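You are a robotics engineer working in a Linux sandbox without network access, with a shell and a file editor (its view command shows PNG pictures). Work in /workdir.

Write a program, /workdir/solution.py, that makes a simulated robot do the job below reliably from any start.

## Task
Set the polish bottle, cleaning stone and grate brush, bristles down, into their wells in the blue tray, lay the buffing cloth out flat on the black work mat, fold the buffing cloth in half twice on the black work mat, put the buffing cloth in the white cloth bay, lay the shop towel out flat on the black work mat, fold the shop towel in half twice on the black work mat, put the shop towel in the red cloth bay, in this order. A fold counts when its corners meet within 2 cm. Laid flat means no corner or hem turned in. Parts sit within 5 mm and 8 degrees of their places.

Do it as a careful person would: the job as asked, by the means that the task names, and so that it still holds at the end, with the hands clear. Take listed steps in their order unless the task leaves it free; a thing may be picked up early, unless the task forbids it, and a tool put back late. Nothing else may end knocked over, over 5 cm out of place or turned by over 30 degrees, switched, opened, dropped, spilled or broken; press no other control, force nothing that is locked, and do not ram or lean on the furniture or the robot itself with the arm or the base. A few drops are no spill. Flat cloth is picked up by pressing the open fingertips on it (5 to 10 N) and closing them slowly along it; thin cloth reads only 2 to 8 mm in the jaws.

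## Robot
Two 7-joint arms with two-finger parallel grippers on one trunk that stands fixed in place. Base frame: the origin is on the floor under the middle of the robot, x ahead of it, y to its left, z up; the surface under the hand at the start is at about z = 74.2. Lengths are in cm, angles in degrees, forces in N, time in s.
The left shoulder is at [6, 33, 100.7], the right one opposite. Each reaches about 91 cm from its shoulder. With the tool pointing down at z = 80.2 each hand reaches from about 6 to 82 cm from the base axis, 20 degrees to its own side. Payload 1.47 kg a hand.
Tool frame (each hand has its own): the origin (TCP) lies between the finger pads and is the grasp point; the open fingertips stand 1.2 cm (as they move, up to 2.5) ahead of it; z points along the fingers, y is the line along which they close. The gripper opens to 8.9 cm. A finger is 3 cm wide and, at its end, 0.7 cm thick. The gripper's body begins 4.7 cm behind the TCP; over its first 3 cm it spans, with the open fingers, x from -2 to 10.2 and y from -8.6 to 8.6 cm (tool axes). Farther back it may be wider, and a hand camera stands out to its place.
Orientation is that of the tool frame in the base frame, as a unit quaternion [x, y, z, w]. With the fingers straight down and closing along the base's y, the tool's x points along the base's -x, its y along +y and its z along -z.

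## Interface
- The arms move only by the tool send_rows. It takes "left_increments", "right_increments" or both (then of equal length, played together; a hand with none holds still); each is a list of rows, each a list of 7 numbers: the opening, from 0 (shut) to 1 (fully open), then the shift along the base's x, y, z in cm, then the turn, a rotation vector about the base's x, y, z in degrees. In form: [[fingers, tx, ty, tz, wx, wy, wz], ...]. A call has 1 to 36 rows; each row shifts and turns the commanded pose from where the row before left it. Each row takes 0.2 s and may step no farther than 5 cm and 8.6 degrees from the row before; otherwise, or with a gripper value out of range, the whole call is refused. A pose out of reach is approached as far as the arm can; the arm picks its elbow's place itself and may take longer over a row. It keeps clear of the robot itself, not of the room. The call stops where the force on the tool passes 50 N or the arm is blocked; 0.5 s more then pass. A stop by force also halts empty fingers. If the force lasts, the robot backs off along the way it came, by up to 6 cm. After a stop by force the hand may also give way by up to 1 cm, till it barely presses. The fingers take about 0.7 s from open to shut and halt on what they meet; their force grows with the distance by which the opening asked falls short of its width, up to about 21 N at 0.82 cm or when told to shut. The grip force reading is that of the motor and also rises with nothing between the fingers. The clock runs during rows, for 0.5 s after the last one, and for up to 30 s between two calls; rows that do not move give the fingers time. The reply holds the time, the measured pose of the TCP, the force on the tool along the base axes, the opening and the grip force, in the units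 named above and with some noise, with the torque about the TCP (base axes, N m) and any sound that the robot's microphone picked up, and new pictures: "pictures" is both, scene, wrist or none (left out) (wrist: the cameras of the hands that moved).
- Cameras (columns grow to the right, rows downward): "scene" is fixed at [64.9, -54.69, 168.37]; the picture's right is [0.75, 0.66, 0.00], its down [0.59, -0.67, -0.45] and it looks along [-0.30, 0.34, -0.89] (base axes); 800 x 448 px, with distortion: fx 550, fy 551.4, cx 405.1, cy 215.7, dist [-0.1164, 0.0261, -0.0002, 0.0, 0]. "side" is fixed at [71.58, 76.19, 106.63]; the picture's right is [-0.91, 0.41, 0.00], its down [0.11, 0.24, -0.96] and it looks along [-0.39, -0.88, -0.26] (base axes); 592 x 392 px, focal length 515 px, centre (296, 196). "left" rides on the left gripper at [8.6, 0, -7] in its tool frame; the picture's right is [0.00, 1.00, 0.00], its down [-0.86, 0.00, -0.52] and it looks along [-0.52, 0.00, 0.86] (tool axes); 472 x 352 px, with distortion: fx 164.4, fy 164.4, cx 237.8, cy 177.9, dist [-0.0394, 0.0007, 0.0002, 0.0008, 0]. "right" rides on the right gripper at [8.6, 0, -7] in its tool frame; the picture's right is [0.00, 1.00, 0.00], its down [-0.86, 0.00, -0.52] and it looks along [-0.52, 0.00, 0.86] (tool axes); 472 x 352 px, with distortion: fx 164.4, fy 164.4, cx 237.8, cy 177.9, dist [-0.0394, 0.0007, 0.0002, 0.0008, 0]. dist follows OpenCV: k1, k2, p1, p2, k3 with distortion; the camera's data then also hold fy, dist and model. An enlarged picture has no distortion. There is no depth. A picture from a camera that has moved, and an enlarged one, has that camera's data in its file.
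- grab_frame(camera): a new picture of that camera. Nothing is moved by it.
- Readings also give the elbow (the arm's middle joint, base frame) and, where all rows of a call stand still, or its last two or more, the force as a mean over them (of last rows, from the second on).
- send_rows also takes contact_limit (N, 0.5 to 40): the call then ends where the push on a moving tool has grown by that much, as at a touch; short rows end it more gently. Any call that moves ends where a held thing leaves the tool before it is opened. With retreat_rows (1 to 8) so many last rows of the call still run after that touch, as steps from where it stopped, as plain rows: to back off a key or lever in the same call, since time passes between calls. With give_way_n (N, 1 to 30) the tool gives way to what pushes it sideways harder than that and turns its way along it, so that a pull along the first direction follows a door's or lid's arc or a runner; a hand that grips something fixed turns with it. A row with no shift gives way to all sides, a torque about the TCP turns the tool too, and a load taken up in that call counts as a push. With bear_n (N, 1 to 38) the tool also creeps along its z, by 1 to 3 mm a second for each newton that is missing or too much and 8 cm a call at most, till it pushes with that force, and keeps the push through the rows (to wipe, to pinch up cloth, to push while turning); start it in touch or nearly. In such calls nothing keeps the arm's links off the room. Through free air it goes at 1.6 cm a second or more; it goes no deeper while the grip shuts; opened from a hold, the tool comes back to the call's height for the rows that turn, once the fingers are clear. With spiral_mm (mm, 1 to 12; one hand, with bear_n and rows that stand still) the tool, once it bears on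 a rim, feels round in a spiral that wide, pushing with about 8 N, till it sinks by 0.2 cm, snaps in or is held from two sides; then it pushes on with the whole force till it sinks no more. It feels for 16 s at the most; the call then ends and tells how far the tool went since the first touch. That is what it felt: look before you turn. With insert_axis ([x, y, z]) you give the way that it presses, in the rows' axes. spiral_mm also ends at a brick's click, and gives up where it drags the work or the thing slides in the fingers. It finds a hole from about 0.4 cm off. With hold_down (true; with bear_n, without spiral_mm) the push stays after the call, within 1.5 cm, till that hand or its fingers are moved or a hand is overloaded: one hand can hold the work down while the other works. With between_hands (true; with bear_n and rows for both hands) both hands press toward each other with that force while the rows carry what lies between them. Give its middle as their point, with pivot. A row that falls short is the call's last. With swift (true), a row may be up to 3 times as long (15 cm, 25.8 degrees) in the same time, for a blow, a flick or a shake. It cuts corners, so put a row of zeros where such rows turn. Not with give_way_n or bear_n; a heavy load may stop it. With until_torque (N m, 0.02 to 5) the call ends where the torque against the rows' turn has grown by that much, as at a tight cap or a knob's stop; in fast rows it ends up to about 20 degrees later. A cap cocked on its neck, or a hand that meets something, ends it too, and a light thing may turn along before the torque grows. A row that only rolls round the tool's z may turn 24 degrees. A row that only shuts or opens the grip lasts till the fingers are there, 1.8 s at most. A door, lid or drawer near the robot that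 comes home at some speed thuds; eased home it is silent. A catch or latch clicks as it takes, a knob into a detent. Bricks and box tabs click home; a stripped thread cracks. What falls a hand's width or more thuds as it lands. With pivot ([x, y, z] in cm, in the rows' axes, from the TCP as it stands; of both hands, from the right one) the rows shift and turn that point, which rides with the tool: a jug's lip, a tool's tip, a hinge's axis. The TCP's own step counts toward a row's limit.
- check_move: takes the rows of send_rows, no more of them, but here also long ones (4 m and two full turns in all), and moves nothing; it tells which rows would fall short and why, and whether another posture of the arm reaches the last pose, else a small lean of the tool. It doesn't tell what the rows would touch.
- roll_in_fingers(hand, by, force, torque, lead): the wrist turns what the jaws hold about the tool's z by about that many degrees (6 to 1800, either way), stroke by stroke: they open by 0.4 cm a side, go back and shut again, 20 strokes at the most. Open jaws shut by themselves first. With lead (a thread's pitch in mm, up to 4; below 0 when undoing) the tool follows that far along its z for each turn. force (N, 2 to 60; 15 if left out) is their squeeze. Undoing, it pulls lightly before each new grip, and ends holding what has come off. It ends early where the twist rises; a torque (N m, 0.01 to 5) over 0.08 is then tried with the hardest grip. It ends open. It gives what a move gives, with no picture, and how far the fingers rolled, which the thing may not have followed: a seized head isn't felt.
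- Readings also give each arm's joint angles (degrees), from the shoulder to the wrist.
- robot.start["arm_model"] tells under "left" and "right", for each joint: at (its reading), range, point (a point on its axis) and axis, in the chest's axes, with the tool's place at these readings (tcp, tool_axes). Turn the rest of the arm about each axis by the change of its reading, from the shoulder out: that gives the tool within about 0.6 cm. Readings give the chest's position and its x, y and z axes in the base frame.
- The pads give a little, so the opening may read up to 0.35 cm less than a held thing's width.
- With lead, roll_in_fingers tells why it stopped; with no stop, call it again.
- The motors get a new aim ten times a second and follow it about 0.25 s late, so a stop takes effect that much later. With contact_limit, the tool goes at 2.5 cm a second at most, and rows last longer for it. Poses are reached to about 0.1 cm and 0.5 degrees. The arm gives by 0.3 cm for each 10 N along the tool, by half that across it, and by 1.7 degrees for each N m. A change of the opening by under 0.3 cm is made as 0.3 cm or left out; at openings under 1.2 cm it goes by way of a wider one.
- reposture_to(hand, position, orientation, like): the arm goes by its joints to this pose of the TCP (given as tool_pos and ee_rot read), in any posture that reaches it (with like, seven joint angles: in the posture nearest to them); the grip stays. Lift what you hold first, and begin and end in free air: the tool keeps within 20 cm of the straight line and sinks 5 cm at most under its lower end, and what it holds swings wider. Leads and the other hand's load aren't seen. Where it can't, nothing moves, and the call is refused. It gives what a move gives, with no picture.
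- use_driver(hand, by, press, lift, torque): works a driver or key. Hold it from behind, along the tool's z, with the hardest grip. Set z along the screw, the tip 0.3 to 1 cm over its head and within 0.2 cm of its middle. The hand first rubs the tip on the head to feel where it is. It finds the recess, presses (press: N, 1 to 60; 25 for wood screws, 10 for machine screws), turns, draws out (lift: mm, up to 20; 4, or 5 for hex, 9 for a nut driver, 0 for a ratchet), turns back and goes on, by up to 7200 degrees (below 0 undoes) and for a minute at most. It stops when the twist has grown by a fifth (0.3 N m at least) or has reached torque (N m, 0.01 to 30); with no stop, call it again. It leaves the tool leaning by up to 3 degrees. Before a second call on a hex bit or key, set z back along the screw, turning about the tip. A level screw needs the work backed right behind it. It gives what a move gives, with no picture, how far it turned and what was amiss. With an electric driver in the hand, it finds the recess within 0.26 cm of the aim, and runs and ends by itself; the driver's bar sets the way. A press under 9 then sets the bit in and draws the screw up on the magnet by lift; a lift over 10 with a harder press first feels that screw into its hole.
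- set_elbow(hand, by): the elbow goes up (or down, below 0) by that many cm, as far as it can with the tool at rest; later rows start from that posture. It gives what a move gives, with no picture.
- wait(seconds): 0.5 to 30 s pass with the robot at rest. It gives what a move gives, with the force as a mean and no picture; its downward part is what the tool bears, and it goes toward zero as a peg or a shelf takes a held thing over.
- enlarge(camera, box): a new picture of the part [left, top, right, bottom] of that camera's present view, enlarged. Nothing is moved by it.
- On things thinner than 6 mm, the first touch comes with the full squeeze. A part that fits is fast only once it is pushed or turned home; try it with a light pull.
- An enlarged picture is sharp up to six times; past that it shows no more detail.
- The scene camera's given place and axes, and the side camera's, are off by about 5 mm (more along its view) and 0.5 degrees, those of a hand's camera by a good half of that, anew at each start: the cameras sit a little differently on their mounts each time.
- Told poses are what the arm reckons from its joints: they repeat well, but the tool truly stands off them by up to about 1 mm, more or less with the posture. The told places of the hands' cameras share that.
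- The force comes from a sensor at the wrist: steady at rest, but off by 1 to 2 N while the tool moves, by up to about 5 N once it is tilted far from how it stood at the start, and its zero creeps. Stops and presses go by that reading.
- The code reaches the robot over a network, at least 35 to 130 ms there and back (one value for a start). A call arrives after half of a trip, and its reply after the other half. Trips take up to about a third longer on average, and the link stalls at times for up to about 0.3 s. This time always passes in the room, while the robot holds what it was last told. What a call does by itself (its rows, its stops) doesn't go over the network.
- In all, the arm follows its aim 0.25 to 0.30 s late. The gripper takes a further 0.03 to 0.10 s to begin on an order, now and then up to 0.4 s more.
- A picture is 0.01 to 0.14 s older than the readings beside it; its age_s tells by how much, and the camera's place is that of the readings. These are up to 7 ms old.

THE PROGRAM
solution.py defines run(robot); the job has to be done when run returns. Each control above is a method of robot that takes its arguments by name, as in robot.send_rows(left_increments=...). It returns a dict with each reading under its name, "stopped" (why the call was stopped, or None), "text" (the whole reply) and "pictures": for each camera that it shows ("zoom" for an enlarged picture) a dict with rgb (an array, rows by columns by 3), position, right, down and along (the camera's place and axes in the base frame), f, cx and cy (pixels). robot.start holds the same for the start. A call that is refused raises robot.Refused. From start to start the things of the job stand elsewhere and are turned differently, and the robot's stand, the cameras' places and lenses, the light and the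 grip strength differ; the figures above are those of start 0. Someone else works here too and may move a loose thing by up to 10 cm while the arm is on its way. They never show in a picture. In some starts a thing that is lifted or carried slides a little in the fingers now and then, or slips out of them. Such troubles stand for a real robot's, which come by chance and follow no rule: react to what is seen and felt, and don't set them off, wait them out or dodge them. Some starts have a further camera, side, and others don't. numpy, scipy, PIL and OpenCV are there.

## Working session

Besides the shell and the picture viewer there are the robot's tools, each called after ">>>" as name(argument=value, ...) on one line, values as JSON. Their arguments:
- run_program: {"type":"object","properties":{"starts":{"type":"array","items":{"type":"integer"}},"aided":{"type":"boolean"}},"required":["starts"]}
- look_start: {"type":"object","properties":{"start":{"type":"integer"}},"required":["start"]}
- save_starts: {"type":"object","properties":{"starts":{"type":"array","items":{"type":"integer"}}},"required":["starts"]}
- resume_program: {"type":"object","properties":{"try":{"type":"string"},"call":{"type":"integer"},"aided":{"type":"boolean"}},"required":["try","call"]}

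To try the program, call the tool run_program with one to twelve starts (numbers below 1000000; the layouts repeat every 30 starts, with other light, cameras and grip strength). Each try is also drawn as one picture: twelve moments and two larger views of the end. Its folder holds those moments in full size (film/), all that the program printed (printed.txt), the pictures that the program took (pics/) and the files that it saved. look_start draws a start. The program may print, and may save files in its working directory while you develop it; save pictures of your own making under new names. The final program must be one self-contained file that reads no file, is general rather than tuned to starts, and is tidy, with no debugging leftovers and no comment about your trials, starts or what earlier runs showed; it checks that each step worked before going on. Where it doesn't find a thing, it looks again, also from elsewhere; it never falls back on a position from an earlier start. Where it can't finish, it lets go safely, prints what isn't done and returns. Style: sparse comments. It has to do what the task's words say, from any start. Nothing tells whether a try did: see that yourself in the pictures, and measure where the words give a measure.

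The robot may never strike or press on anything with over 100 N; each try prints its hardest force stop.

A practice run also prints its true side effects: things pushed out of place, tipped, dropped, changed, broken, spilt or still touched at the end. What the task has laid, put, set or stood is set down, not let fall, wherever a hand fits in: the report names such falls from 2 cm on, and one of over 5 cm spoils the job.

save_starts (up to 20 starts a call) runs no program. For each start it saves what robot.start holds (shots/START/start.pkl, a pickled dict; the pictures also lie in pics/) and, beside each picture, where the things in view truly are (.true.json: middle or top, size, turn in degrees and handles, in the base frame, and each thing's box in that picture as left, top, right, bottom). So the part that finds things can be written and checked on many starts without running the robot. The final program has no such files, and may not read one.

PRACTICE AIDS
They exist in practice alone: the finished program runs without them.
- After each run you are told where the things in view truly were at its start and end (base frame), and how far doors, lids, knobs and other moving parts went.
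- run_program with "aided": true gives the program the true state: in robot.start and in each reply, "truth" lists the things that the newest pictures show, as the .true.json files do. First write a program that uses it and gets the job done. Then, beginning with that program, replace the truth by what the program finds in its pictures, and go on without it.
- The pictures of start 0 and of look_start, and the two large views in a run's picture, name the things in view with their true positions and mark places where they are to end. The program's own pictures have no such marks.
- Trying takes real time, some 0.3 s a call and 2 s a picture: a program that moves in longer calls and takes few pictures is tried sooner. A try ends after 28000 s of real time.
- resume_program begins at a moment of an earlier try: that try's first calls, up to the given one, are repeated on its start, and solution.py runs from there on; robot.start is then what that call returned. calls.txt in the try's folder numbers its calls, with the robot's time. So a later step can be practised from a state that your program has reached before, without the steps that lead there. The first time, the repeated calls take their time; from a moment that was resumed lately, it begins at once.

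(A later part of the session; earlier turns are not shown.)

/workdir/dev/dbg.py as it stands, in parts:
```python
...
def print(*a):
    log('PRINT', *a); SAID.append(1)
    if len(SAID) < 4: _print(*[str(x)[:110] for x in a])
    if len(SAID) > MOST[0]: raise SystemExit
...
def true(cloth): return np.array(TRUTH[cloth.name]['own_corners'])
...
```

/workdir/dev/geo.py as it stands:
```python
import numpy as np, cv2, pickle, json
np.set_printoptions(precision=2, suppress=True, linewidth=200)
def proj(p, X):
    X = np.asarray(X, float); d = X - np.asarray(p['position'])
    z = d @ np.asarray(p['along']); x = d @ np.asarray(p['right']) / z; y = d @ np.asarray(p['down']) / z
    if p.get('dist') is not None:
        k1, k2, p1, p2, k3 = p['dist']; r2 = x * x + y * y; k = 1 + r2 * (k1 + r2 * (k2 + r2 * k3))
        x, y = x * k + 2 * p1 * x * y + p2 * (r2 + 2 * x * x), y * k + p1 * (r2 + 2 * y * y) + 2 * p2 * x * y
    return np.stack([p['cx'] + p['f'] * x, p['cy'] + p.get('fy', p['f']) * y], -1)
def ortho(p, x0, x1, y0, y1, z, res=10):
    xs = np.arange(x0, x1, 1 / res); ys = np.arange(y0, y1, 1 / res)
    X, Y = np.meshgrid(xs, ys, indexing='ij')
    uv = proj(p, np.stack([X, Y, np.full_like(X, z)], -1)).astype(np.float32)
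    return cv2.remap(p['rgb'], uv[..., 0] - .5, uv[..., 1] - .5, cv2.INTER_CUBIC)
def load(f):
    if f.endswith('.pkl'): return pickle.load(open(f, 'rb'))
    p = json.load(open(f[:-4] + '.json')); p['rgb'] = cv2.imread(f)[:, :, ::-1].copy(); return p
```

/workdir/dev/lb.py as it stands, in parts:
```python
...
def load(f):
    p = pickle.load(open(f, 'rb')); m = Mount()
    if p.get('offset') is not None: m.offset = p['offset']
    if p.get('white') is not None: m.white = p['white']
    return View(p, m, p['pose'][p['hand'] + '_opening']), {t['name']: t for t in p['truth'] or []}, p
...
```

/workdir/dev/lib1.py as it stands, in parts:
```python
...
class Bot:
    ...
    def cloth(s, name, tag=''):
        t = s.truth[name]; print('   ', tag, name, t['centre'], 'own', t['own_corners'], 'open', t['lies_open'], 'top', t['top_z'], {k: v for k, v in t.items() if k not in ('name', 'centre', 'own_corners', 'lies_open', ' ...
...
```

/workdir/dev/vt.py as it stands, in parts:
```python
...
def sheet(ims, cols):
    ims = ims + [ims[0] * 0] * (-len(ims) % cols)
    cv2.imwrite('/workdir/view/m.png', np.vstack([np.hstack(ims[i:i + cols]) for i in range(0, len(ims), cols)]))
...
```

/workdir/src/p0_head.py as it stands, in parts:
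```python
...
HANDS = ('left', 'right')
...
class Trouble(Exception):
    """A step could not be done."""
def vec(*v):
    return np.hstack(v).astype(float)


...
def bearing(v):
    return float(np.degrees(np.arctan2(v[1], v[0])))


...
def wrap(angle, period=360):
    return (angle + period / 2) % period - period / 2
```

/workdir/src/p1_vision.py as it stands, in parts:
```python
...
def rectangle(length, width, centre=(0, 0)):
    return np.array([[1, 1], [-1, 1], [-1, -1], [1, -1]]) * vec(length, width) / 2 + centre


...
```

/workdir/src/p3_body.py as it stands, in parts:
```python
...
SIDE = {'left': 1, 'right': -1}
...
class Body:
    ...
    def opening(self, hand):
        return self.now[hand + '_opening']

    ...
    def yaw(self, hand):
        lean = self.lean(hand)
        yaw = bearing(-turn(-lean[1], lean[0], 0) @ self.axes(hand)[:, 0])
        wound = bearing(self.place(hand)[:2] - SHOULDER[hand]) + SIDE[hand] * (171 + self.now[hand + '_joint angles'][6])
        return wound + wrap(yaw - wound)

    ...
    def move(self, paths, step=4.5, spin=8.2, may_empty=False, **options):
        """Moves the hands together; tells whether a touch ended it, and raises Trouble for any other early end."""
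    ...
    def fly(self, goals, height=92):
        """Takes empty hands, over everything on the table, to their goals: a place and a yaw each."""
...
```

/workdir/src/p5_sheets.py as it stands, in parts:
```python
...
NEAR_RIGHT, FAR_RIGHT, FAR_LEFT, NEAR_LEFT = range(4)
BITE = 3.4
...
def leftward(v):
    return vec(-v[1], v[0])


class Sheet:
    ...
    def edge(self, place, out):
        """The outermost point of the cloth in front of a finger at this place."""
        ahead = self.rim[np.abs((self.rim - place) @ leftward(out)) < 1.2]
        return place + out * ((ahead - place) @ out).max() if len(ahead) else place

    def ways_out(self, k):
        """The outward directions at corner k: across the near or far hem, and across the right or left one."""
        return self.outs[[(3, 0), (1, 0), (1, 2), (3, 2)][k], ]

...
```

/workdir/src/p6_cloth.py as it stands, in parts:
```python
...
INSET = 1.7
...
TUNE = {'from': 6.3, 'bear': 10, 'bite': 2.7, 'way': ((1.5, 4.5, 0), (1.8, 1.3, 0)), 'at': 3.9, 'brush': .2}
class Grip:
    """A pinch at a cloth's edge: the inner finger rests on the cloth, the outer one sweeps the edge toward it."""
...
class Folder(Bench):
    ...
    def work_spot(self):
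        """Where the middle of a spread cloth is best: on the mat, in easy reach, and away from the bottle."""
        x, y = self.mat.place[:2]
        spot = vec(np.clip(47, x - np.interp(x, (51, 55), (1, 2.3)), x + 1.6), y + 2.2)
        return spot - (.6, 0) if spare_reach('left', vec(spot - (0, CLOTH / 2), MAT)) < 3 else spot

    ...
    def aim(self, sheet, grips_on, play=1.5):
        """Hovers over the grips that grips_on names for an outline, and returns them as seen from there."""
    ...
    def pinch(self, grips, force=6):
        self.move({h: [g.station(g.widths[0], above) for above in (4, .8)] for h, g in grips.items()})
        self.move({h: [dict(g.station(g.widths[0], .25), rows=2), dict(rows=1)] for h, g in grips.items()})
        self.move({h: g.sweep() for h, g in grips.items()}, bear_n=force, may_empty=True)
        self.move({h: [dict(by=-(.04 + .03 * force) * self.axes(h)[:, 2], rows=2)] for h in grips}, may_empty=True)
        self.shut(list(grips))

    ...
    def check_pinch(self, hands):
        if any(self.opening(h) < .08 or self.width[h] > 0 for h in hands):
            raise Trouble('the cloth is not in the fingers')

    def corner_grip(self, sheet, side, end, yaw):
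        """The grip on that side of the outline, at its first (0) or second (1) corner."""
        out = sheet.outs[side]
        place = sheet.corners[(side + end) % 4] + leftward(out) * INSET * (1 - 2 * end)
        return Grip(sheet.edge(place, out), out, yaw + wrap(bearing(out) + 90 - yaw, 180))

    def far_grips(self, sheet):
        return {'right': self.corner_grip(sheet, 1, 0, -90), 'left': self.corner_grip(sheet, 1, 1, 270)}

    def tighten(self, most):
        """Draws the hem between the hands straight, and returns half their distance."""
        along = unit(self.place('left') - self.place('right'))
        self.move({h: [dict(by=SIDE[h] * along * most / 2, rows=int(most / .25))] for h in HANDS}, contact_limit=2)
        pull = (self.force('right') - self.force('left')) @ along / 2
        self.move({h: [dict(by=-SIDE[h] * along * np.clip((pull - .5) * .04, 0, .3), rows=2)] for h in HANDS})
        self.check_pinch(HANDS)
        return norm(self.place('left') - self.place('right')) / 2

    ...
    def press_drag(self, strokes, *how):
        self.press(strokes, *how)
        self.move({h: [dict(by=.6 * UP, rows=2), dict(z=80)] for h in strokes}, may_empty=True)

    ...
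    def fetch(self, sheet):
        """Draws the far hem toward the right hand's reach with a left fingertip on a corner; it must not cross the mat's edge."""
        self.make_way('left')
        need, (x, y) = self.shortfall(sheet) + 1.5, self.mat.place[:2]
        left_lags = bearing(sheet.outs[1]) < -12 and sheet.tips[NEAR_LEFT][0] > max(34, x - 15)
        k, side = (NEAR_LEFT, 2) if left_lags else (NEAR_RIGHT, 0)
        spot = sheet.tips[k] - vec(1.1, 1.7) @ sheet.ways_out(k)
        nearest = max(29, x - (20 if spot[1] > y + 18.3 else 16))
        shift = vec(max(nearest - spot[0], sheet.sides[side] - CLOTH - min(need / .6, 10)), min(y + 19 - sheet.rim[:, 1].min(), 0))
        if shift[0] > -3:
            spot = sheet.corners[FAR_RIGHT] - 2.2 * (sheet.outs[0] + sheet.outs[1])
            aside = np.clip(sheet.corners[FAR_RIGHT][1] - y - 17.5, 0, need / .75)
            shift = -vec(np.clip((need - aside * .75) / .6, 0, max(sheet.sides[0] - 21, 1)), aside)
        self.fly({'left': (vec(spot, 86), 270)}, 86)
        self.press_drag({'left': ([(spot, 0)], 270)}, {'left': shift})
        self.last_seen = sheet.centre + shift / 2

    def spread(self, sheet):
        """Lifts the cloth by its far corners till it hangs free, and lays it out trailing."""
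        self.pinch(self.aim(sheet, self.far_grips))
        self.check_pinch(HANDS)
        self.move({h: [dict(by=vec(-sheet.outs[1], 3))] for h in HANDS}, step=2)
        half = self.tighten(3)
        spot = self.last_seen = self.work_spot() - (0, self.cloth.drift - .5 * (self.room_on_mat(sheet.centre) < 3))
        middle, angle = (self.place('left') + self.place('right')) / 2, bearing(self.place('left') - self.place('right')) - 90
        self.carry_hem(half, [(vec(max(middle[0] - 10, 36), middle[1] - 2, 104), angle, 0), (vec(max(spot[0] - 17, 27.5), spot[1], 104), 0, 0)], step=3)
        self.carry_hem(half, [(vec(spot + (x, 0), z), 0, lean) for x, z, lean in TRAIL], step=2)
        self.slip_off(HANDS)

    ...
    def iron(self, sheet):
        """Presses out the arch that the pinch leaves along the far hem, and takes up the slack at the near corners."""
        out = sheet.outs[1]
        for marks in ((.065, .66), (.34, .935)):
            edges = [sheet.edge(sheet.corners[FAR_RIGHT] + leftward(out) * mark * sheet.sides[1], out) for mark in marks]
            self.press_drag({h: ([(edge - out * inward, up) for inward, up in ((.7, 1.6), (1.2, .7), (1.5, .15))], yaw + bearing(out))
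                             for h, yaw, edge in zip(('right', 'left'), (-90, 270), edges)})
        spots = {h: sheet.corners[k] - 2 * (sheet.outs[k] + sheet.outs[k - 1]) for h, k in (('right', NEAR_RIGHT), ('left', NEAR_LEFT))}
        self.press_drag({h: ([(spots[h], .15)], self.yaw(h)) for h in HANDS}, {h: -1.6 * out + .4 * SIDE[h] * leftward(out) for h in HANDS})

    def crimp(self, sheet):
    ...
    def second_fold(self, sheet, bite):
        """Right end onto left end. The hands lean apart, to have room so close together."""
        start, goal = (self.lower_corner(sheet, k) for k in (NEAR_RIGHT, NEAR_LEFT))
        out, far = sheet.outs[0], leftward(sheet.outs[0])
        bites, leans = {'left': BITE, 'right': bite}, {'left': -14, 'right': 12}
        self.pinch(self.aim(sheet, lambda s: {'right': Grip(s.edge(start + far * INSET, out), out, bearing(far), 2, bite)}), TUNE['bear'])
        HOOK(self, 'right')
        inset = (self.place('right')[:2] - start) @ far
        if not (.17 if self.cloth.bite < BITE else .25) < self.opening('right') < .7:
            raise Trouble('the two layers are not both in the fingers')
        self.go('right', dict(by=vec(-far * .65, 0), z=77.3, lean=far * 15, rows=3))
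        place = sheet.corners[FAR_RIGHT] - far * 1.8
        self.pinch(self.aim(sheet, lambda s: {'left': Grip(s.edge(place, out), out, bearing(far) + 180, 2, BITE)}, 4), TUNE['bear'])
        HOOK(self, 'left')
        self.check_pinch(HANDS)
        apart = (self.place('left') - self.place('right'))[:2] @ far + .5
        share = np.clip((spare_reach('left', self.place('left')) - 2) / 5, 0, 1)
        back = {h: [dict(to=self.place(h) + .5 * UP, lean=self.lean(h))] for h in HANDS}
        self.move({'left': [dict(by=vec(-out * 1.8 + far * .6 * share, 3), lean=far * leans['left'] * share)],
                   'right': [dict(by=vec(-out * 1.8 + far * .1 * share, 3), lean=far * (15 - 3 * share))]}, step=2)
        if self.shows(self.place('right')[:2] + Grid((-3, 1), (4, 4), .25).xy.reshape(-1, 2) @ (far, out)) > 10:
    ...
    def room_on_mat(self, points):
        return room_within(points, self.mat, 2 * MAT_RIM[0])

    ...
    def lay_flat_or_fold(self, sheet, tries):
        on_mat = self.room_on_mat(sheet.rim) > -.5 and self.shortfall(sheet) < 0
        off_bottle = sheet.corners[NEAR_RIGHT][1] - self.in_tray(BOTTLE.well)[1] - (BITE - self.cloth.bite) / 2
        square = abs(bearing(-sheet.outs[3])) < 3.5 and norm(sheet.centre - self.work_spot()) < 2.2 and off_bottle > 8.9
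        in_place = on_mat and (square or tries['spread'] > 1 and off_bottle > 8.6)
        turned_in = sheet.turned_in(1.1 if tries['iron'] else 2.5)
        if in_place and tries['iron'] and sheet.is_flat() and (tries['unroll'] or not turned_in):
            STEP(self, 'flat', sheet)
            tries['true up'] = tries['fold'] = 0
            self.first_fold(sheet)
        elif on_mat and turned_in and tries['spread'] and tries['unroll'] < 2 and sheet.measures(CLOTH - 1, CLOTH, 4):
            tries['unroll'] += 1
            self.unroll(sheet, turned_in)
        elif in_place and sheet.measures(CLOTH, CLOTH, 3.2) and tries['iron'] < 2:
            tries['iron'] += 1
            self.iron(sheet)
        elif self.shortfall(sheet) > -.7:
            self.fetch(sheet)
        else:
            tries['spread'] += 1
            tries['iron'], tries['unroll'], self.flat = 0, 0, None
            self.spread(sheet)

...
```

```bash
cd /workdir; cp src/p6_cloth.py dev/p6_115.py; cat dev/mk.sh; cat dev/mock.py | head -80; grep -n "shop towel" runs/115_start9/printed.txt | head -3; ls runs/115_start9; python3 - <<'E'
import json,glob
f=sorted(glob.glob('/workdir/shots/9/pics/*scene.true.json')+glob.glob('/workdir/shots/9/*scene.true.json'))[0]
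d=json.load(open(f))
for t in (d if isinstance(d,list) else d.get('things',d)):
    if 'cloth' in str(t)[:60] or 'towel' in str(t)[:60]: print(t)
E
```

```text
cd /workdir; cat src/p[0-8]*.py dev/dbg.py "$@" > solution.py; python3 -m py_compile solution.py; rm -rf __pycache__
"""Runs the cloth steps against a kinematic stand-in, to catch coding errors."""
import os, sys, pickle, copy
os.makedirs('/tmp/mock', exist_ok=True); os.chdir('/tmp/mock')
exec(open('/workdir/solution.py').read())
D = '/workdir/runs/097_start13'
def pic(n): return pickle.load(open(f'{D}/v{n:03d}.pkl', 'rb'))
class Mock:
    class Refused(Exception): pass
    def __init__(s):
        p = pic(129); s.start = s.r = dict(p['pose'], truth=p['truth']); s.n = 129; s.rows = 0
    def send_rows(s, **k):
        r = s.r = dict(s.r, stopped=None, text='')
        for h in HANDS:
            rows = k.get(h + '_increments', []); assert len(rows) <= 36
            for row in rows:
                assert 0 <= row[0] <= 1 and norm(row[1:4]) <= 5 and norm(row[4:]) <= 8.6, row
                old = Body.yaw(B, h) if False else None
                r[h + '_tool_pos'] = (vec(r[h + '_tool_pos']) + row[1:4]).tolist()
                r[h + '_ee_rot'] = (Rotation.from_rotvec(row[4:], degrees=True) * Rotation.from_quat(r[h + '_ee_rot'])).as_quat().tolist()
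                j = list(r[h + '_joint angles']); j[6] += SIDE[h] * row[6]; j[2] = j[4] = 0; r[h + '_joint angles'] = j
                r[h + '_opening'] = max(row[0] * FULL_WIDTH, .3); r[h + '_gripper_force'] = 20
        return r
    def reposture_to(s, **k): return s.r
    def grab_frame(s, camera): p = pic(130 if camera == 'right' else 129); return dict(pictures={camera: p}, truth=p['truth'])
    def enlarge(s, camera, box): return s.grab_frame(camera)
b = Folder(Spy(Mock())); BENCH[0] = b
S = eval([l for l in open(D + '/log.txt') if l.startswith('STATE')][0].split(' ', 2)[2]); b.seated = list(PARTS)
b.tray, b.mat = (Pose(S[k][0], turn(0, 0, S[k][1])) for k in ('tray', 'mat'))
for h, (o, w) in S['mounts'].items(): b.mounts[h].offset, b.mounts[h].white = vec(o), np.float32(w)
b.cloth = CLOTHS[0]; b.last_seen = b.work_spot(); sheet = b.inspect(); b.shows = lambda a: a.shape[1] * 0; _aim = b.aim; b.aim = lambda s, g, play=0: _aim(s, g, 99)
b.refit_tray = lambda *a: None; raised_corners = lambda c, v, corner, ways: [corner - ways.sum(0) * 1.5, corner - ways[0]]
for cloth in CLOTHS:
    b.cloth = cloth; b.see = lambda *a: sheet
    b.first_fold(sheet); _print(b.true_up(sheet)); b.second_fold(sheet, cloth.bite); b.put_away(sheet)
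    ways = b.tray.axes[:2, 1::-1].T * np.sign(cloth.bay[0]); _print(b.square_up(b.in_tray(cloth.bay)[:2] + 7 * ways.sum(0), ways, b.room_in_bay, 1.7))
    b.room_in_bay = lambda p: 3; _print(b.settle(sheet))
    b.iron(sheet); b.spread(sheet); b.fetch(sheet); b.withdraw(); b.back_off()
_print('calls', CALLS)
calls.txt
film
film.png
log.txt
pics
printed.txt
solution.py
v003.pkl
v005.pkl
v007.pkl
v009.pkl
v011.pkl
v013.pkl
v025.pkl
v027.pkl
v029.pkl
v031.pkl
v033.pkl
v035.pkl
v037.pkl
v049.pkl
v051.pkl
v053.pkl
v055.pkl
v067.pkl
v069.pkl
v072.pkl
v074.pkl
v076.pkl
v078.pkl
v079.pkl
v092.pkl
v093.pkl
v104.pkl
v105.pkl
v111.pkl
v112.pkl
v124.pkl
v125.pkl
v127.pkl
v135.pkl
v138.pkl
v145.pkl
v152.pkl
v153.pkl
v156.pkl
v157.pkl
v159.pkl
v161.pkl
v163.pkl
v175.pkl
v181.pkl
v185.pkl
v187.pkl
v188.pkl
v195.pkl
v196.pkl
v198.pkl
v200.pkl
v202.pkl
v208.pkl
v210.pkl
v216.pkl
v222.pkl
v225.pkl
v226.pkl
v239.pkl
v240.pkl
v244.pkl
v245.pkl
v249.pkl
v250.pkl
v261.pkl
v262.pkl
v273.pkl
v274.pkl
v286.pkl
v287.pkl
v289.pkl
v295.pkl
v298.pkl
v305.pkl
v311.pkl
v312.pkl
v315.pkl
v316.pkl
v318.pkl
v320.pkl
v322.pkl
v332.pkl
v338.pkl
v342.pkl
v344.pkl
v345.pkl
v352.pkl
v353.pkl
v355.pkl
{'name': 'buffing cloth', 'centre': [35.0, 39.1, 74.6], 'corners': [[44.8, 51.5, 74.1], [24.5, 52.5, 74.1], [26.0, 26.3, 74.1], [44.7, 25.4, 74.1]], 'top_z': 76.9, 'own_corners': [[24.5, 52.5, 74.1], [26.0, 26.3, 74.1], [44.7, 25.4, 74.1], [44.8, 51.5, 74.1]], 'lies_open': 0.62, 'box': [349, 289, 467, 405]}
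{'name': 'white cloth bay', 'top': [36.6, -30.3, 74.3], 'size': [18.0, 17.6], 'yaw': -90.0}
{'name': 'shop towel', 'centre': [61.6, 38.3, 74.8], 'corners': [[69.1, 53.6, 74.1], [51.1, 49.3, 75.3], [52.5, 23.3, 74.2], [74.0, 28.2, 74.1]], 'top_z': 76.8, 'own_corners': [[51.3, 49.6, 74.1], [52.5, 23.3, 74.2], [74.0, 28.2, 74.1], [69.1, 53.6, 74.1]], 'lies_open': 0.6, 'box': [224, 266, 352, 369]}
{'name': 'red cloth bay', 'top': [54.6, -30.3, 74.3], 'size': [18.0, 17.6], 'yaw': -90.0}
```

```bash
cd /workdir; python3 - <<'E'
import re
p='src/p6_cloth.py'; s=open(p).read()
def rep(a,b):
    global s
    assert s.count(a)==1,(s.count(a),a)
    s=s.replace(a,b)
rep('''        """The grip on that side of the outline, at its first (0) or second (1) corner."""
        out = sheet.outs[side]
        place = sheet.corners[(side + end) % 4] + leftward(out) * INSET * (1 - 2 * end)
        return Grip(sheet.edge(place, out), out, yaw + wrap(bearing(out) + 90 - yaw, 180))
''','''        """The grip on that side of the outline, as near to its first (0) or second (1) corner as the mat's edge allows."""
        out = sheet.outs[side]
        places = [sheet.corners[(side + end) % 4] + leftward(out) * inset * (1 - 2 * end) for inset in INSET + np.arange(0, 4, .3)]
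        return min((Grip(sheet.edge(place, out), out, yaw + wrap(bearing(out) + 90 - yaw, 180)) for place in places), key=self.astride)

    def astride(self, grip):
        """Whether the fingers would work partly on the mat and partly off it."""
        feet = grip.edge + rectangle(5.5, 3.2, (-1.25, 0)) @ (grip.out, leftward(grip.out))
        return len({self.room_on_mat(foot) > 0 for foot in feet}) > 1
''')
rep('''    def tighten(self, most):''','''    def take_far_hem(self, sheet, give):
        """Lifts the far hem a little, drawn straight; returns half the hands' distance, and how far left of the hem's middle they are."""
        grips, out = self.aim(sheet, self.far_grips), sheet.outs[1]
        self.pinch(grips)
        self.check_pinch(HANDS)
        self.move({h: [dict(by=vec(-out * give, 3))] for h in HANDS}, step=2)
        lopsided = (grips['left'].edge + grips['right'].edge - sheet.corners[FAR_RIGHT] - sheet.corners[FAR_LEFT]) @ leftward(out) / 2
        return lopsided * (abs(lopsided) > .25)

    def tighten(self, most):''')
rep('''"""Lifts the far hem a little, drawn straight; returns half the hands' distance, and how far left of the hem's middle they are."""''',
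    '''"""Lifts the far hem a little, and returns how far to the left of its middle the hands hold it."""''')
rep('''        self.pinch(self.aim(sheet, self.far_grips))
        self.check_pinch(HANDS)
        self.move({h: [dict(by=vec(-sheet.outs[1], 3))] for h in HANDS}, step=2)
        half = self.tighten(3)
        spot = self.last_seen = self.work_spot() - (0, self.cloth.drift - .5 * (self.room_on_mat(sheet.centre) < 3))
''','''        lopsided = self.take_far_hem(sheet, 1)
        half = self.tighten(3)
        spot = self.last_seen = self.work_spot() + (0, lopsided - self.cloth.drift + .5 * (self.room_on_mat(sheet.centre) < 3))
''')
rep('''        self.pinch(self.aim(sheet, self.far_grips))
        self.check_pinch(HANDS)
        self.move({h: [dict(by=vec(-sheet.outs[1] * 1.5, 3))] for h in HANDS}, step=2)
        half = self.tighten(1.5)
        out = sheet.outs[3]
        goal = sheet.corners[[NEAR_LEFT, NEAR_RIGHT]].mean(0) - out * .3
''','''        lopsided = self.take_far_hem(sheet, 1.5)
        half = self.tighten(1.5)
        out = sheet.outs[3]
        goal = sheet.corners[[NEAR_LEFT, NEAR_RIGHT]].mean(0) - out * .3 - leftward(out) * lopsided
''')
rep("min(y + 19 - sheet.rim[:, 1].min(), 0))","min(y + 21.5 - sheet.rim[:, 1].min(), 0))")
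rep("sheet.corners[FAR_RIGHT][1] - y - 17.5, 0","sheet.corners[FAR_RIGHT][1] - y - 18, 0")
rep("max(sheet.sides[0] - 21, 1)), aside)","max(sheet.sides[0] - 19.5, 2)), aside)")
rep('''        spots = {h: sheet.corners[k] - 2 * (sheet.outs[k] + sheet.outs[k - 1]) for h, k in (('right', NEAR_RIGHT), ('left', NEAR_LEFT))}
        self.press_drag({h: ([(spots[h], .15)], self.yaw(h)) for h in HANDS}, {h: -1.6 * out + .4 * SIDE[h] * leftward(out) for h in HANDS})
''','''        self.draw_back(sheet, 1.6)

    def draw_back(self, sheet, length):
        """Draws the near corners toward the robot and a little apart."""
        out, yaws = sheet.outs[1], {h: 90 + 180 * SIDE[h] + bearing(sheet.outs[1]) for h in HANDS}
        spots = {h: sheet.corners[k] - 2 * sheet.ways_out(k).sum(0) for h, k in (('right', NEAR_RIGHT), ('left', NEAR_LEFT))}
        self.fly({h: (vec(spots[h], 80), yaws[h]) for h in HANDS}, 80)
        self.press_drag({h: ([(spots[h], .15)], yaws[h]) for h in HANDS}, {h: -length * out + .4 * SIDE[h] * leftward(out) for h in HANDS})
''')
rep("elif on_mat and turned_in and tries['spread']","elif in_place and turned_in and tries['spread']")
rep('''            self.fetch(sheet)
        else:''','''            self.fetch(sheet)
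        elif on_mat and any(map(self.astride, self.far_grips(sheet).values())) and tries['draw'] < 2:
            tries['draw'] += 1
            self.draw_back(sheet, 2.5)
        else:''')
rep("out, bearing(far), 2, bite)}), TUNE['bear'])","out, bearing(far), 2, bite)}), force)")
rep("bearing(far) + 180, 2, BITE)}, 4), TUNE['bear'])","bearing(far) + 180, 2, BITE)}, 4), force)")
rep("        bites, leans = {'left': BITE, 'right': bite}, {'left': -14, 'right': 12}\n","        bites, leans = {'left': BITE, 'right': bite}, {'left': -14, 'right': 12}\n        force = 6 if self.cloth.bite == BITE else TUNE['bear']\n")
rep("< self.opening('right') < .7:\n            raise Trouble('the two","< self.opening('right') < 1.2:\n            raise Trouble('the two")
open(p,'w').write(s)
E
grep -n "def rectangle" -A6 src/p1_vision.py; cat dev/dbg.py | head -120
```

```text
100:def rectangle(length, width, centre=(0, 0)):
101-    return np.array([[1, 1], [-1, 1], [-1, -1], [1, -1]]) * vec(length, width) / 2 + centre
102-
103-
104-def circle(radius, centre=(0, 0), sides=16):
105-    return np.array([toward(a) for a in np.arange(sides) * 360 / sides]) * radius + centre
106-
import pickle, time, traceback
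np.set_printoptions(precision=2, suppress=True, linewidth=200)
_print = print
LOG = open('log.txt', 'w', buffering=1)
TRUTH = {}
CALLS = [0]
def log(*a): _print(*a, file=LOG)
SAID = []
def print(*a):
    log('PRINT', *a); SAID.append(1)
    if len(SAID) < 4: _print(*[str(x)[:110] for x in a])
    if len(SAID) > MOST[0]: raise SystemExit
MOST = [6]
def short(x):
    if isinstance(x, Pose): return f'<{x.place} {bearing(x.axes[:, 0]):.0f}>'
    if isinstance(x, (list, tuple)): return '(' + ' '.join(short(v) for v in x[:5]) + ')'
    if isinstance(x, dict): return '{' + ' '.join(f'{k}:{short(v)}' for k, v in x.items()) + '}'
    if isinstance(x, float): return f'{x:.2f}'
    if isinstance(x, np.ndarray): return str(x).replace('\n', '') if x.size < 13 else f'arr{x.shape}'
    if isinstance(x, Sheet): return f'[area {x.area:.0f} corners {x.corners.round(1).tolist()} sides {x.sides} gaps {x.gaps}]'
    if isinstance(x, Grip): return f'[{x.edge} yaw {x.yaw:.0f}]'
    if callable(x): return ''
    if hasattr(x, 'name'): return x.name
    if isinstance(x, (View, Model, Grid, Mount)) or hasattr(x, 'robot'): return ''
    return str(x)
class Spy:
    def __init__(s, robot): s._r = robot; s.start = robot.start; s.Refused = robot.Refused; s.last = robot.start; s.note(robot.start)
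    def note(s, r):
        if 'left_tool_pos' in r: s.last = r
        for t in r.get('truth') or []: TRUTH[t['name']] = t
    def __getattr__(s, name):
        def f(**k):
            CALLS[0] += 1; r = getattr(s._r, name)(**k); s.note(r)
            if name in ('send_rows', 'set_elbow', 'reposture_to'):
                hs = [h for h in HANDS if h + '_increments' in k or k.get('hand') == h]
                odd = [l[:200] for l in r['text'].split('\n') if any(w in l for w in ('out of reach', 'leant', 'sound', 'heard', 'spiral', 'felt'))]
                log(f'   #{CALLS[0]} t{r["time_s"]}', name[:4], {a: b for a, b in k.items() if 'incr' not in a} or '', *[f'{h[0]} {vec(r[h + "_tool_pos"])} F{r[h + "_ft_force"]} op {r[h + "_opening"]} gf {r[h + "_gripper_force"]} ey {r[h + "_elbow"][1]:.0f} j7 {r[h + "_joint angles"][6]:.0f} J{np.round(r[h + "_joint angles"][:5]).astype(int).tolist()}' for h in hs], (r['stopped'] or '')[15:75], *odd)
            elif name == 'check_move': log(f'   #{CALLS[0]} check', r['text'][:200].replace('\n', ' '))
            elif name in ('grab_frame', 'enlarge'):
                p = list(r['pictures'].values())[0]; cam = k['camera']
                pickle.dump(dict(p, truth=r.get('truth'), hand=cam, offset=BENCH[0].mounts[cam].offset if cam in HANDS else None, white=BENCH[0].mounts[cam].white if cam in HANDS else None, pose={a: b for a, b in s.last.items() if a not in ('pictures', 'truth', 'arm_model')}), open(f'v{CALLS[0]:03d}.pkl', 'wb'))
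                log(f'   #{CALLS[0]} {"look" if name == "grab_frame" else "zoom"} {cam}')
                for t in r.get('truth') or []:
                    if 'own_corners' in t and t['name'] == WATCH[0]:
                        c = np.array(t['own_corners']); D = lambda *p: vec([np.linalg.norm(c[i] - c[j]) for i, j in p]).round(1)
                        line = f"      true {str(c.round(1).tolist()).replace(' ', '')} d {D((0, 1), (1, 2), (2, 3), (3, 0), (0, 2), (1, 3))} open {t['lies_open']} top {t['top_z']}"
                        if line != getattr(s, 'line', 0): log(line)
                        s.line = line
                    elif t['name'] == WATCH[0]: log('      true', t['centre'], 'yaw', t['yaw'], 'tilt', t['tilt'])
            return r
        return f
BENCH = [None]; WATCH = [None]
def traced(owner, name):
    g = getattr(owner, name) if owner else globals()[name]
    def f(*a, **k):
        if owner:
            BENCH[0] = a[0]
            for x in a[1:2]:
                if hasattr(x, 'name'): WATCH[0] = x.name
            log(name, short(a[1:]))
        out = g(*a, **k)
        if out is not None: log(' ->', name, short(out))
        return out
    setattr(owner, name, f) if owner else globals().__setitem__(name, f)
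def trace(owner, *names):
    for n in names:
        if owner is None or hasattr(owner, n): traced(owner, n)
trace(Bench, 'survey', 'calibrate_right', 'candidates', 'approach', 'locate', 'insert', 'is_seated', 'back_off', 'stow', 'rearrange', 'shift', 'refit_tray', 'free_spot', 'calibrate_left')
trace(None, 'fit')
trace(Folder, 'inspect', 'aim', 'pinch', 'tighten', 'fetch', 'spread', 'first_fold', 'second_fold', 'put_away', 'smooth', 'lay_out', 'pack', 'unfold', 'adjust', 'drop_cloth')
def state(b): log('STATE', CALLS[0], repr(dict(tray=(b.tray.place.tolist(), bearing(b.tray.axes[:, 0])), mat=(b.mat.place.tolist(), bearing(b.mat.axes[:, 0])), mounts={h: (m.offset.tolist(), m.white.tolist()) for h, m in b.mounts.items()})))
def restore(robot, S):
    b = Folder(Spy(robot)); BENCH[0] = b; b.seated = list(PARTS)
    b.tray, b.mat = (Pose(S[k][0], turn(0, 0, S[k][1])) for k in ('tray', 'mat'))
    for h, (o, w) in S['mounts'].items(): b.mounts[h].offset, b.mounts[h].white = vec(o), np.float32(w)
    b.last_seen = b.work_spot(); state(b); return b
def zoom(b, h, box=(100, 60, 372, 260)): b.robot.enlarge(camera=h, box=list(box))
CAMS = {}
def peek(b, X, rad=9, cam='side'):
    if cam not in CAMS: CAMS[cam] = b.robot.grab_frame(camera=cam)['pictures'][cam]
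    p = CAMS[cam]; H, W = p['rgb'].shape[:2]
    d = vec(X) - p['position']; z = d @ p['along']; u = p['cx'] + p['f'] * (d @ p['right']) / z; v = p['cy'] + p['f'] * (d @ p['down']) / z; w = p['f'] * rad / z
    b.robot.enlarge(camera=cam, box=[int(max(0, u - w)), int(max(0, v - w * .6)), int(min(W, u + w)), int(min(H, v + w * .6))])
def true(cloth): return np.array(TRUTH[cloth.name]['own_corners'])
def tr(b, tag='', h='right'): log('TAG', tag); b.robot.grab_frame(camera=h)
def pats(b, ways, layers, hover=2.5):
    touch = MAT + finger_reach(0) + .1 * layers - .05
    b.move({h: [dict(z=max(b.place(h)[2], 82), width=0), dict(to=vec(w[0][0][0], 82), yaw=w[0][1], lean=(0, 0))] for h, w in ways.items()})
    b.move({h: [s for pts, yaw in w for s in [dict(to=vec(pts[0], touch + hover), yaw=yaw, rows=2)] + [dict(to=vec(p, touch + (.35 if k < len(pts) - 1 else 0)), rows=4) for k, p in enumerate(pts)] + [dict(rows=2), dict(z=touch + hover, rows=2)]] + [dict(z=84)] for h, w in ways.items()}, may_empty=True)
def tag(b, cloth, what):
    c = true(cloth); t = TRUTH[cloth.name]; D = lambda *p: vec([np.linalg.norm(c[i] - c[j]) for i, j in p]).round(1)
    log('RESULT', cloth.tint, what, '#%d' % CALLS[0], 'open', t['lies_open'], 'top', t['top_z'], str(c.round(1).tolist()).replace(' ', ''), D((0, 1), (1, 2), (2, 3), (3, 0), (0, 2), (1, 3)))
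def rel(b, cloth, what, axis=None):
    tr(b); c = true(cloth); d = c[1:] - c[0]; P = np.linalg.norm(c[:, None] - c, axis=-1).max(); H = np.linalg.norm((c[:, None] - c)[..., :2], axis=-1).max()
    log('RESULT', cloth.tint, what, '#%d' % CALLS[0], 'hand', b.place('right').round(1), 'op', b.opening('right'), 'c0', c[0].round(1), 'rel', str(d.round(1).tolist()).replace(' ', ''), f'max {P:.1f} xy {H:.1f}')
def HOOK(b, what): pass
```

```bash
cd /workdir; python3 dev/tb.py 115 green fold2,closed,over,bay,square; python3 dev/tb.py 115 yellow fold2,over,bay,square; grep -h "RESULT green \(over\|bay\|fold2\|square\|scooped\)" runs/115_start25/log.txt
```

```text
 0 fol(1,-15,5|-4,5,0|3,-7)2.1 C0.35 ove(26,5,14|2,14,13|8,8)3.0 bay(21,-13,6|-5,-15,2|4,-7)2.6 squ(22,-1,6|-5,-10,0|4,-5)2.9
 1 fol(4,2,7|6,13,-1|11,-4)1.8 C0.2 ove(-43,32,111|-34,-32,91|-5,-27)14.3 bay(-84,26,44|-71,43,23|-38,-15)9.8 squ(-85,39,18|-73,57,18|-38,-12)9.5
 2 fol(-13,9,11|-9,29,-2|7,-13)4.6 C0.68 ove(-63,43,117|-107,34,110|1,13)15.7 bay(-100,15,22|-137,24,0|-20,17)13.9 squ(-104,21,17|-136,29,0|-19,17)13.9
 3
 4
 5 fol(-12,10,8|-13,23,7|-2,2)2.7 C0.34 ove(-6,22,27|-16,18,12|0,14)3.5 bay(-8,-26,6|-19,-14,4|-2,-10)2.8 squ(-7,-14,7|-17,-8,0|-1,-8)1.9
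 9 fol(-3,1,6|-6,14,-2|9,-9)2.9 C0.6 ove(3,2,21|-14,-12,24|6,5)3.2 bay(-4,-20,11|-16,-23,0|3,-7)2.8 squ(-2,-7,8|-16,-10,0|7,5)2.9
10
11 fol(3,-10,7|-13,20,7|6,-7)3.4 C0.48 ove(48,42,4|7,23,3|24,23)6.4 bay(34,2,8|5,-1,2|23,3)3.5 squ(36,13,4|4,-1,2|23,3)3.8
14
15
25 fol(-11,1,6|-6,7,1|-3,3)1.3 C0.37 ove(26,14,18|-1,14,10|-2,12)3.5 bay(19,-16,8|-1,-8,3|0,-8)2.6 squ(21,-4,9|0,-4,2|1,-3)2.3
 0 fol(4,-8,13|7,2,10|-6,-3)1.7 ove(-7,-29,10|-11,-16,-14|1,-5)3.2 bay(-11,-16,-6|2,5,4|6,-14)2.7 squ(-15,-5,-4|-1,16,5|2,-7)2.7
 1 fol(1,0,14|7,9,9|-3,0)1.6 ove(-11,-27,13|-7,-19,-15|1,-5)3.2 bay(5,-14,-5|5,7,6|5,-7)2.4 squ(5,-4,-4|4,17,7|5,-2)2.4
 2 fol(-2,-4,12|1,1,10|-7,-1)1.3 ove(-2,-19,18|-12,-16,-6|-2,-9)2.6 bay(10,-19,0|-3,6,0|4,-10)2.8 squ(8,-9,-1|-5,15,-1|3,-3)2.7
 3 fol(13,-12,16|7,2,7|0,-7)2.4 squ(3,6,17|-2,8,6|7,0)1.8 fol(6,-3,17|8,2,6|0,-7)1.8 ove(-19,-30,1|-7,-18,-11|-9,-11)3.6 bay(-10,-18,-1|22,-7,3|11,-17)3.4 squ(-11,-10,-4|17,-3,0|7,-13)2.9
 4
 5 fol(-2,-3,14|3,5,10|-5,-4)1.5 ove(1,-14,19|-4,-11,-6|-2,-1)2.6 bay(16,-24,-3|8,1,-3|3,-11)2.9 squ(12,-13,-2|5,12,-2|0,-5)2.6
 9 fol(-4,-7,13|1,6,9|1,-7)1.5 ove(-29,-27,24|-6,-15,-5|-4,-2)4.6 bay(-3,-27,-3|8,0,1|2,-8)2.9 squ(-5,-16,-5|6,10,0|1,0)2.9
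10 fol(0,-4,13|4,3,8|-4,-4)1.4 ove(-11,-22,11|-10,-17,-11|-4,-5)2.7 bay(1,-13,-2|-1,10,-1|1,-9)2.3 squ(0,-2,-6|-2,20,-5|1,-2)2.2
11 fol(3,-8,14|1,6,6|2,-8)1.6 ove(-21,-42,25|-30,-42,7|-5,-5)5.3 bay(-18,-23,-1|-35,-20,3|0,-13)4.0 squ(-19,-17,-3|-34,-9,3|-1,-8)3.5
14 fol(2,-8,13|9,-3,9|-1,-3)1.5 ove(-3,-26,12|-12,-14,-11|1,-5)2.9 bay(9,-13,-1|-4,9,1|4,-8)2.6 squ(7,-4,-4|-6,18,-2|2,0)2.6
15 fol(5,-11,14|11,-2,11|-3,-2)1.8 ove(-39,-10,-4|-39,-8,-19|5,-7)5.4 bay(-42,-4,-15|-34,6,14|8,-11)5.4 squ(-45,-1,0|-29,5,22|10,-7)5.5
25 fol(-5,-2,13|-3,5,11|-5,-5)1.4 ove(-12,-20,22|-22,-14,-3|-2,-6)3.2 bay(-2,-22,0|-16,3,1|2,-12)2.9 squ(-2,-16,0|-16,8,1|2,-6)2.8
RESULT green fold2 #332 c0 [38.4,15.0,74.3] rel [[1.1,0.1,0.6],[0.6,0.7,0.1],[0.3,0.3,0.1]] max 1.3 xy 1.1
RESULT green scooped #354 c0 [38.6,15.1,74.3] rel [[1.5,-0.2,0.8],[0.6,0.6,0.2],[0.3,0.2,0.2]] max 1.7 xy 1.5
RESULT green over #360 c0 [64.6,-39.7,88.1] rel [[1.4,2.6,1.8],[1.4,-0.1,1.0],[1.2,-0.2,1.1]] max 3.5 xy 3.0
RESULT green bay #364 c0 [72.2,-40.1,74.5] rel [[-1.6,1.9,0.8],[-0.8,-0.1,0.3],[-0.8,0.0,0.2]] max 2.6 xy 2.5
RESULT green square #377 c0 [72.2,-40.1,74.5] rel [[-0.4,2.1,0.9],[-0.4,0.0,0.2],[-0.3,0.1,0.2]] max 2.3 xy 2.1
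```

```bash
cd /workdir; for r in 111 113 115; do for d in runs/${r}_start*; do echo -n "$d: "; grep -h "RESULT   hook closed\|RESULT [a-z]* over" $d/log.txt | awk '{if($3=="closed") printf "C%s ", $5; else printf "%s max %s | ", $2, $(NF-2)}'; echo; done; done; grep -n -A28 "^lift_packet" runs/115_start1/log.txt | tail -32 | cut -c1-220
```

```text
runs/111_start0: C0.19 yellow max 17.7 | 
runs/111_start1: C0.16 yellow max 3.8 | C1.01 C0.27 green max 5.0 | 
runs/111_start13: C1.06 C0.17 yellow max 14.3 | C0.23 green max 16.3 | 
runs/111_start14: C0.2 yellow max 5.7 | C1.12 C0.0 C1.09 C0.0 C0.2 green max 2.9 | 
runs/111_start17: C1.08 C0.94 C0.94 yellow max 16.0 | C0.25 green max 16.8 | 
runs/111_start18: C1.08 C0.21 yellow max 20.3 | C0.32 green max 3.7 | 
runs/111_start2: C0.2 yellow max 4.6 | C0.24 green max 18.6 | 
runs/111_start25: C0.22 yellow max 3.9 | C0.3 green max 3.9 | 
runs/111_start3: 
runs/111_start4: C0.0 C0.17 yellow max 17.1 | C0.28 green max 4.1 | 
runs/111_start6: C0.48 yellow max 5.4 | C0.4 green max 18.6 | 
runs/111_start9: C0.23 yellow max 3.4 | C0.29 green max 5.5 | 
runs/113_start18: C0.32 yellow max 2.5 | 
runs/115_start0: C0.26 yellow max 3.2 | C0.35 green max 3.0 | 
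runs/115_start1: C0.23 yellow max 3.2 | C0.2 green max 14.3 | 
runs/115_start10: C0.29 yellow max 2.7 | 
runs/115_start11: C0.37 yellow max 5.3 | C0.48 green max 6.4 | 
runs/115_start14: C0.23 yellow max 2.9 | 
runs/115_start15: C0.19 yellow max 5.4 | 
runs/115_start2: C0.36 yellow max 2.6 | C0.68 green max 15.7 | 
runs/115_start25: C0.37 yellow max 3.2 | C0.37 green max 3.5 | 
runs/115_start3: C0.32 yellow max 3.6 | 
runs/115_start4: 
runs/115_start5: C0.27 yellow max 2.6 | C0.34 green max 3.5 | 
runs/115_start9: C0.31 yellow max 4.6 | C0.6 green max 3.2 | 
448-TAG 
449-   #192 look right
--
654:lift_packet ([area 195 corners [[24.6, 1.7], [40.6, 1.4], [41.3, 14.8], [26.9, 16.2]] sides [16.01 13.39 14.44 14.68] gaps [1.02 0.76 1.22 0.52]])
655-aim ([area 195 corners [[24.6, 1.7], [40.6, 1.4], [41.3, 14.8], [26.9, 16.2]] sides [16.01 13.39 14.44 14.68] gaps [1.02 0.76 1.22 0.52]] )
656-   #306 t533.2 send  r [39.74  9.15 86.08] F[-0.2, 0.2, 0.0] op 2.46 gf 0.0 ey -22 j7 -33 J[42, 20, 10, 109, -4] 
657-   #307 look right
658- -> aim {right:[[41.    9.73] yaw -92]}
659-   #308 t535.8 send  r [41.12  9.69 77.84] F[-0.2, 0.4, 0.0] op 4.52 gf 0.1 ey -18 j7 -50 J[31, 52, 15, 76, 13] 
660-   #309 t538.2 send  l [25.35 10.59 85.9 ] F[0.0, 0.0, 0.0] op 2.42 gf 0.1 ey 35 j7 35 J[27, -27, 24, 160, 14] 
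661-   #310 t540.0 send  l [29.91 10.19 77.6 ] F[-0.2, -0.1, -0.2] op 0.0 gf 18.0 ey 29 j7 60 J[2, -6, 43, 164, -18] 
662-   #311 t541.0 send {'bear_n': 3, 'hold_down': True} l [29.93 10.22 77.46] F[-0.3, -0.1, 0.1] op 0.0 gf 18.3 ey 29 j7 61 J[2, -6, 44, 164, -19] 
663-   #312 t542.2 send {'bear_n': 12, 'hold_down': True} l [30.01 10.14 77.21] F[-3.6, 1.9, 9.3] op 0.0 gf 17.5 ey 29 j7 64 J[0, -5, 45, 164, -22] 
664-scoop ([[41.    9.73] yaw -92])
665-   #313 t548.5 send  r [40.5   9.84 77.16] F[0.0, 0.5, 0.3] op 1.29 gf 0.1 ey -18 j7 -50 J[31, 51, 15, 78, 13] 
666-   #314 t551.8 send  r [41.01  9.71 76.83] F[-2.0, 0.4, 1.0] op 0.27 gf 3.9 ey -18 j7 -50 J[31, 52, 15, 76, 13] 
667-   #315 t554.1 send  r [41.07  9.81 76.8 ] F[-1.6, 0.1, 1.2] op 0.23 gf 3.4 ey -18 j7 -50 J[31, 52, 15, 76, 13] 
668-   #316 t557.4 send  r [41.05  9.83 76.84] F[-0.3, 0.5, 2.2] op 0.66 gf 0.1 ey -18 j7 -50 J[31, 52, 15, 76, 13] 
669-   #317 t558.7 send  r [41.03  9.83 76.79] F[-1.2, 0.3, 2.5] op 0.2 gf 20.3 ey -18 j7 -50 J[31, 52, 15, 76, 13] 
670-RESULT   hook closed op 0.2 0.0 gf 20.3
671-   #318 t561.5 send  l [23.56 20.56 88.43] F[-0.1, -0.1, 0.0] op 0.0 gf 17.7 ey 41 j7 24 J[25, -53, 11, 171, 10] 
672-TAG 
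673-   #319 look right
674-      true [[28.1,15.2,74.3],[28.7,15.2,75.0],[27.3,16.3,74.2],[26.9,14.8,74.3]] d [0.9 2.  1.6 1.3 1.4 2. ] open 0.26 top 77.2
675-RESULT green scooped #319 c0 [28.1,15.2,74.3] rel [[0.6,0.0,0.7],[-0.8,1.1,-0.1],[-1.2,-0.4,0.0]] max 2.0 xy 1.8
676-   #320 t563.7 send  l [42.03 38.14 98.04] F[-0.1, 0.0, -0.5] op 0.0 gf 18.1 ey 35 j7 -3 J[8, -22, -14, 136, -6] 
677-   #321 t568.2 send  r [ 31.02  10.32 103.98] F[-0.5, 0.7, -0.6] op 0.2 gf 20.7 ey -27 j7 -27 J[45, 4, 15, 100, -1] 
678-   #322 t569.8 send  r [ 31.05  10.31 103.96] F[-0.2, 0.4, -0.3] op 0.2 gf 20.3 ey -27 j7 11 J[46, 4, 15, 100, -1] 
679-   #323 t574.8 send  r [ 49.93 -35.33 104.07] F[-0.4, 0.4, -0.3] op 0.2 gf 19.9 ey -34 j7 88 J[10, -8, -12, 114, -2] 
680-   #324 t575.9 repo {'hand': 'right', 'position': [49.93, -35.33, 104.07], 'orientation': [0.711, -0.703, 0.006, -0.005], 'like': [-3.036061774151033, -8.301714365840427, 0.0, 114.0, 0.0, 73.5, 87.9]} r [ 49.89 -35.2
681-TAG 
682-   #325 look right
```

```bash
cd /workdir; cat dev/pk.py; ls runs/115_start1/v30*.pkl runs/115_start1/v31*.pkl runs/115_start2/v3[5-9]*.pkl; grep -n -A22 "^lift_packet" runs/115_start2/log.txt | tail -22 | cut -c1-200
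```

```text
import sys; sys.path.insert(0,'/workdir/dev')
from geo import *
# usage: pk.py cols width files...
cols, w = int(sys.argv[1]), int(sys.argv[2]); ims = []
for f in sys.argv[3:]:
    im = load(f)['rgb'][:, :, ::-1]; im = cv2.resize(im, (w, int(im.shape[0] * w / im.shape[1])), interpolation=cv2.INTER_CUBIC if w > im.shape[1] else cv2.INTER_AREA)
    cv2.putText(im, '/'.join(f.split('/')[-2:])[4:-4], (4, 14), 0, .5, (0, 255, 255), 1); ims.append(im)
h = max(i.shape[0] for i in ims); ims = [np.vstack([i, np.zeros((h - i.shape[0], w, 3), np.uint8)]) for i in ims]
ims += [np.zeros((h, w, 3), np.uint8)] * (-len(ims) % cols)
cv2.imwrite('/workdir/view/m.png', np.vstack([np.hstack(ims[i:i + cols]) for i in range(0, len(ims), cols)]))
runs/115_start1/v300.pkl
runs/115_start1/v301.pkl
runs/115_start1/v303.pkl
runs/115_start1/v305.pkl
runs/115_start1/v307.pkl
runs/115_start1/v319.pkl
runs/115_start2/v350.pkl
runs/115_start2/v352.pkl
runs/115_start2/v362.pkl
runs/115_start2/v366.pkl
runs/115_start2/v373.pkl
runs/115_start2/v380.pkl
runs/115_start2/v381.pkl
runs/115_start2/v384.pkl
runs/115_start2/v385.pkl
runs/115_start2/v387.pkl
runs/115_start2/v389.pkl
runs/115_start2/v391.pkl
797-aim ([area 208 corners [[30.9, 8.1], [46.5, 7.7], [47.5, 22.3], [33.5, 23.6]] sides [15.55 14.64 14.01 15.7 ] gaps [0.85 1.07 1.05 0.85]] )
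798-   #390 t685.3 send  r [45.84 16.68 86.1 ] F[-0.1, -0.5, 0.0] op 2.36 gf 0.1 ey -16 j7 -24 J[47, 39, 6, 80, -4] 
799-   #391 look right
800- -> aim {right:[[46.61 16.81] yaw -101]}
801-   #392 t687.5 send  r [46.44 16.86 77.73] F[-0.5, 0.5, -0.2] op 4.49 gf 0.0 ey -15 j7 -37 J[36, 67, 15, 47, 11] 
802-   #393 t689.5 send  l [30.96 17.67 85.91] F[-0.5, 0.4, 0.1] op 2.45 gf 0.0 ey 33 j7 19 J[13, -27, 20, 160, 12] 
803-   #394 t691.2 send  l [35.61 17.36 77.65] F[-0.3, 0.4, 1.2] op 0.0 gf 23.1 ey 30 j7 40 J[-8, -6, 36, 165, -14] 
804-   #395 t692.2 send {'bear_n': 3, 'hold_down': True} l [35.66 17.43 77.64] F[-1.2, -0.6, 1.4] op 0.0 gf 22.3 ey 30 j7 40 J[-8, -6, 37, 166, -15] 
805-   #396 t693.5 send {'bear_n': 12, 'hold_down': True} l [35.83 17.35 77.35] F[-3.7, 1.3, 11.2] op 0.0 gf 22.9 ey 30 j7 46 J[-13, -4, 39, 165, -23] 
806-scoop ([[46.61 16.81] yaw -101])
807-   #397 t698.6 send  r [45.53 17.19 77.12] F[-0.3, 0.2, 0.2] op 1.24 gf 0.6 ey -15 j7 -37 J[36, 66, 15, 50, 11] 
808-   #398 t700.8 send  r [45.89 16.89 76.95] F[-0.4, 0.3, -0.2] op 0.68 gf 14.2 ey -15 j7 -37 J[36, 67, 15, 49, 11] 
809-RESULT   hook closed op 0.68 0.0 gf 14.2
810-   #399 t703.5 send  l [29.37 27.81 88.42] F[-0.3, 0.3, 0.2] op 0.0 gf 22.8 ey 34 j7 5 J[6, -44, 6, 167, 6] 
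811-TAG 
812-   #400 look right
813-      true [[33.2,20.8,74.3],[35.0,21.7,75.4],[34.0,23.8,74.1],[32.5,19.6,75.2]] d [2.3 2.7 4.6 1.7 3.1 3.3] open 0.28 top 77.7
814-RESULT green scooped #400 c0 [33.2,20.8,74.3] rel [[1.8,0.9,1.1],[0.8,3.0,-0.2],[-0.7,-1.2,0.9]] max 4.6 xy 4.5
815-   #401 t705.9 send  l [41.84 37.98 97.96] F[-0.4, 0.2, 0.0] op 0.0 gf 22.7 ey 33 j7 -6 J[-2, -21, -5, 136, -2] 
816-   #402 t710.0 send  r [ 35.9   17.45 104.05] F[0.0, -0.6, -0.3] op 0.68 gf 14.7 ey -20 j7 -16 J[52, 22, 10, 76, -4] 
817-   #403 t711.4 send  r [ 35.8   17.53 104.02] F[-0.3, -0.4, -0.2] op 0.68 gf 15.3 ey -20 j7 11 J[54, 22, 7, 76, -3] 
818-   #404 t715.6 send  r [ 55.19 -30.37 104.08] F[-0.2, 0.1, -0.1] op 0.27 gf 2.3 ey -32 j7 92 J[22, 3, -20, 102, 1] 
```

```bash
cd /workdir; python3 dev/pk.py 2 600 runs/115_start1/v307.pkl runs/115_start1/v319.pkl runs/115_start2/v391.pkl runs/115_start2/v400.pkl
```

```text
(no output)
```

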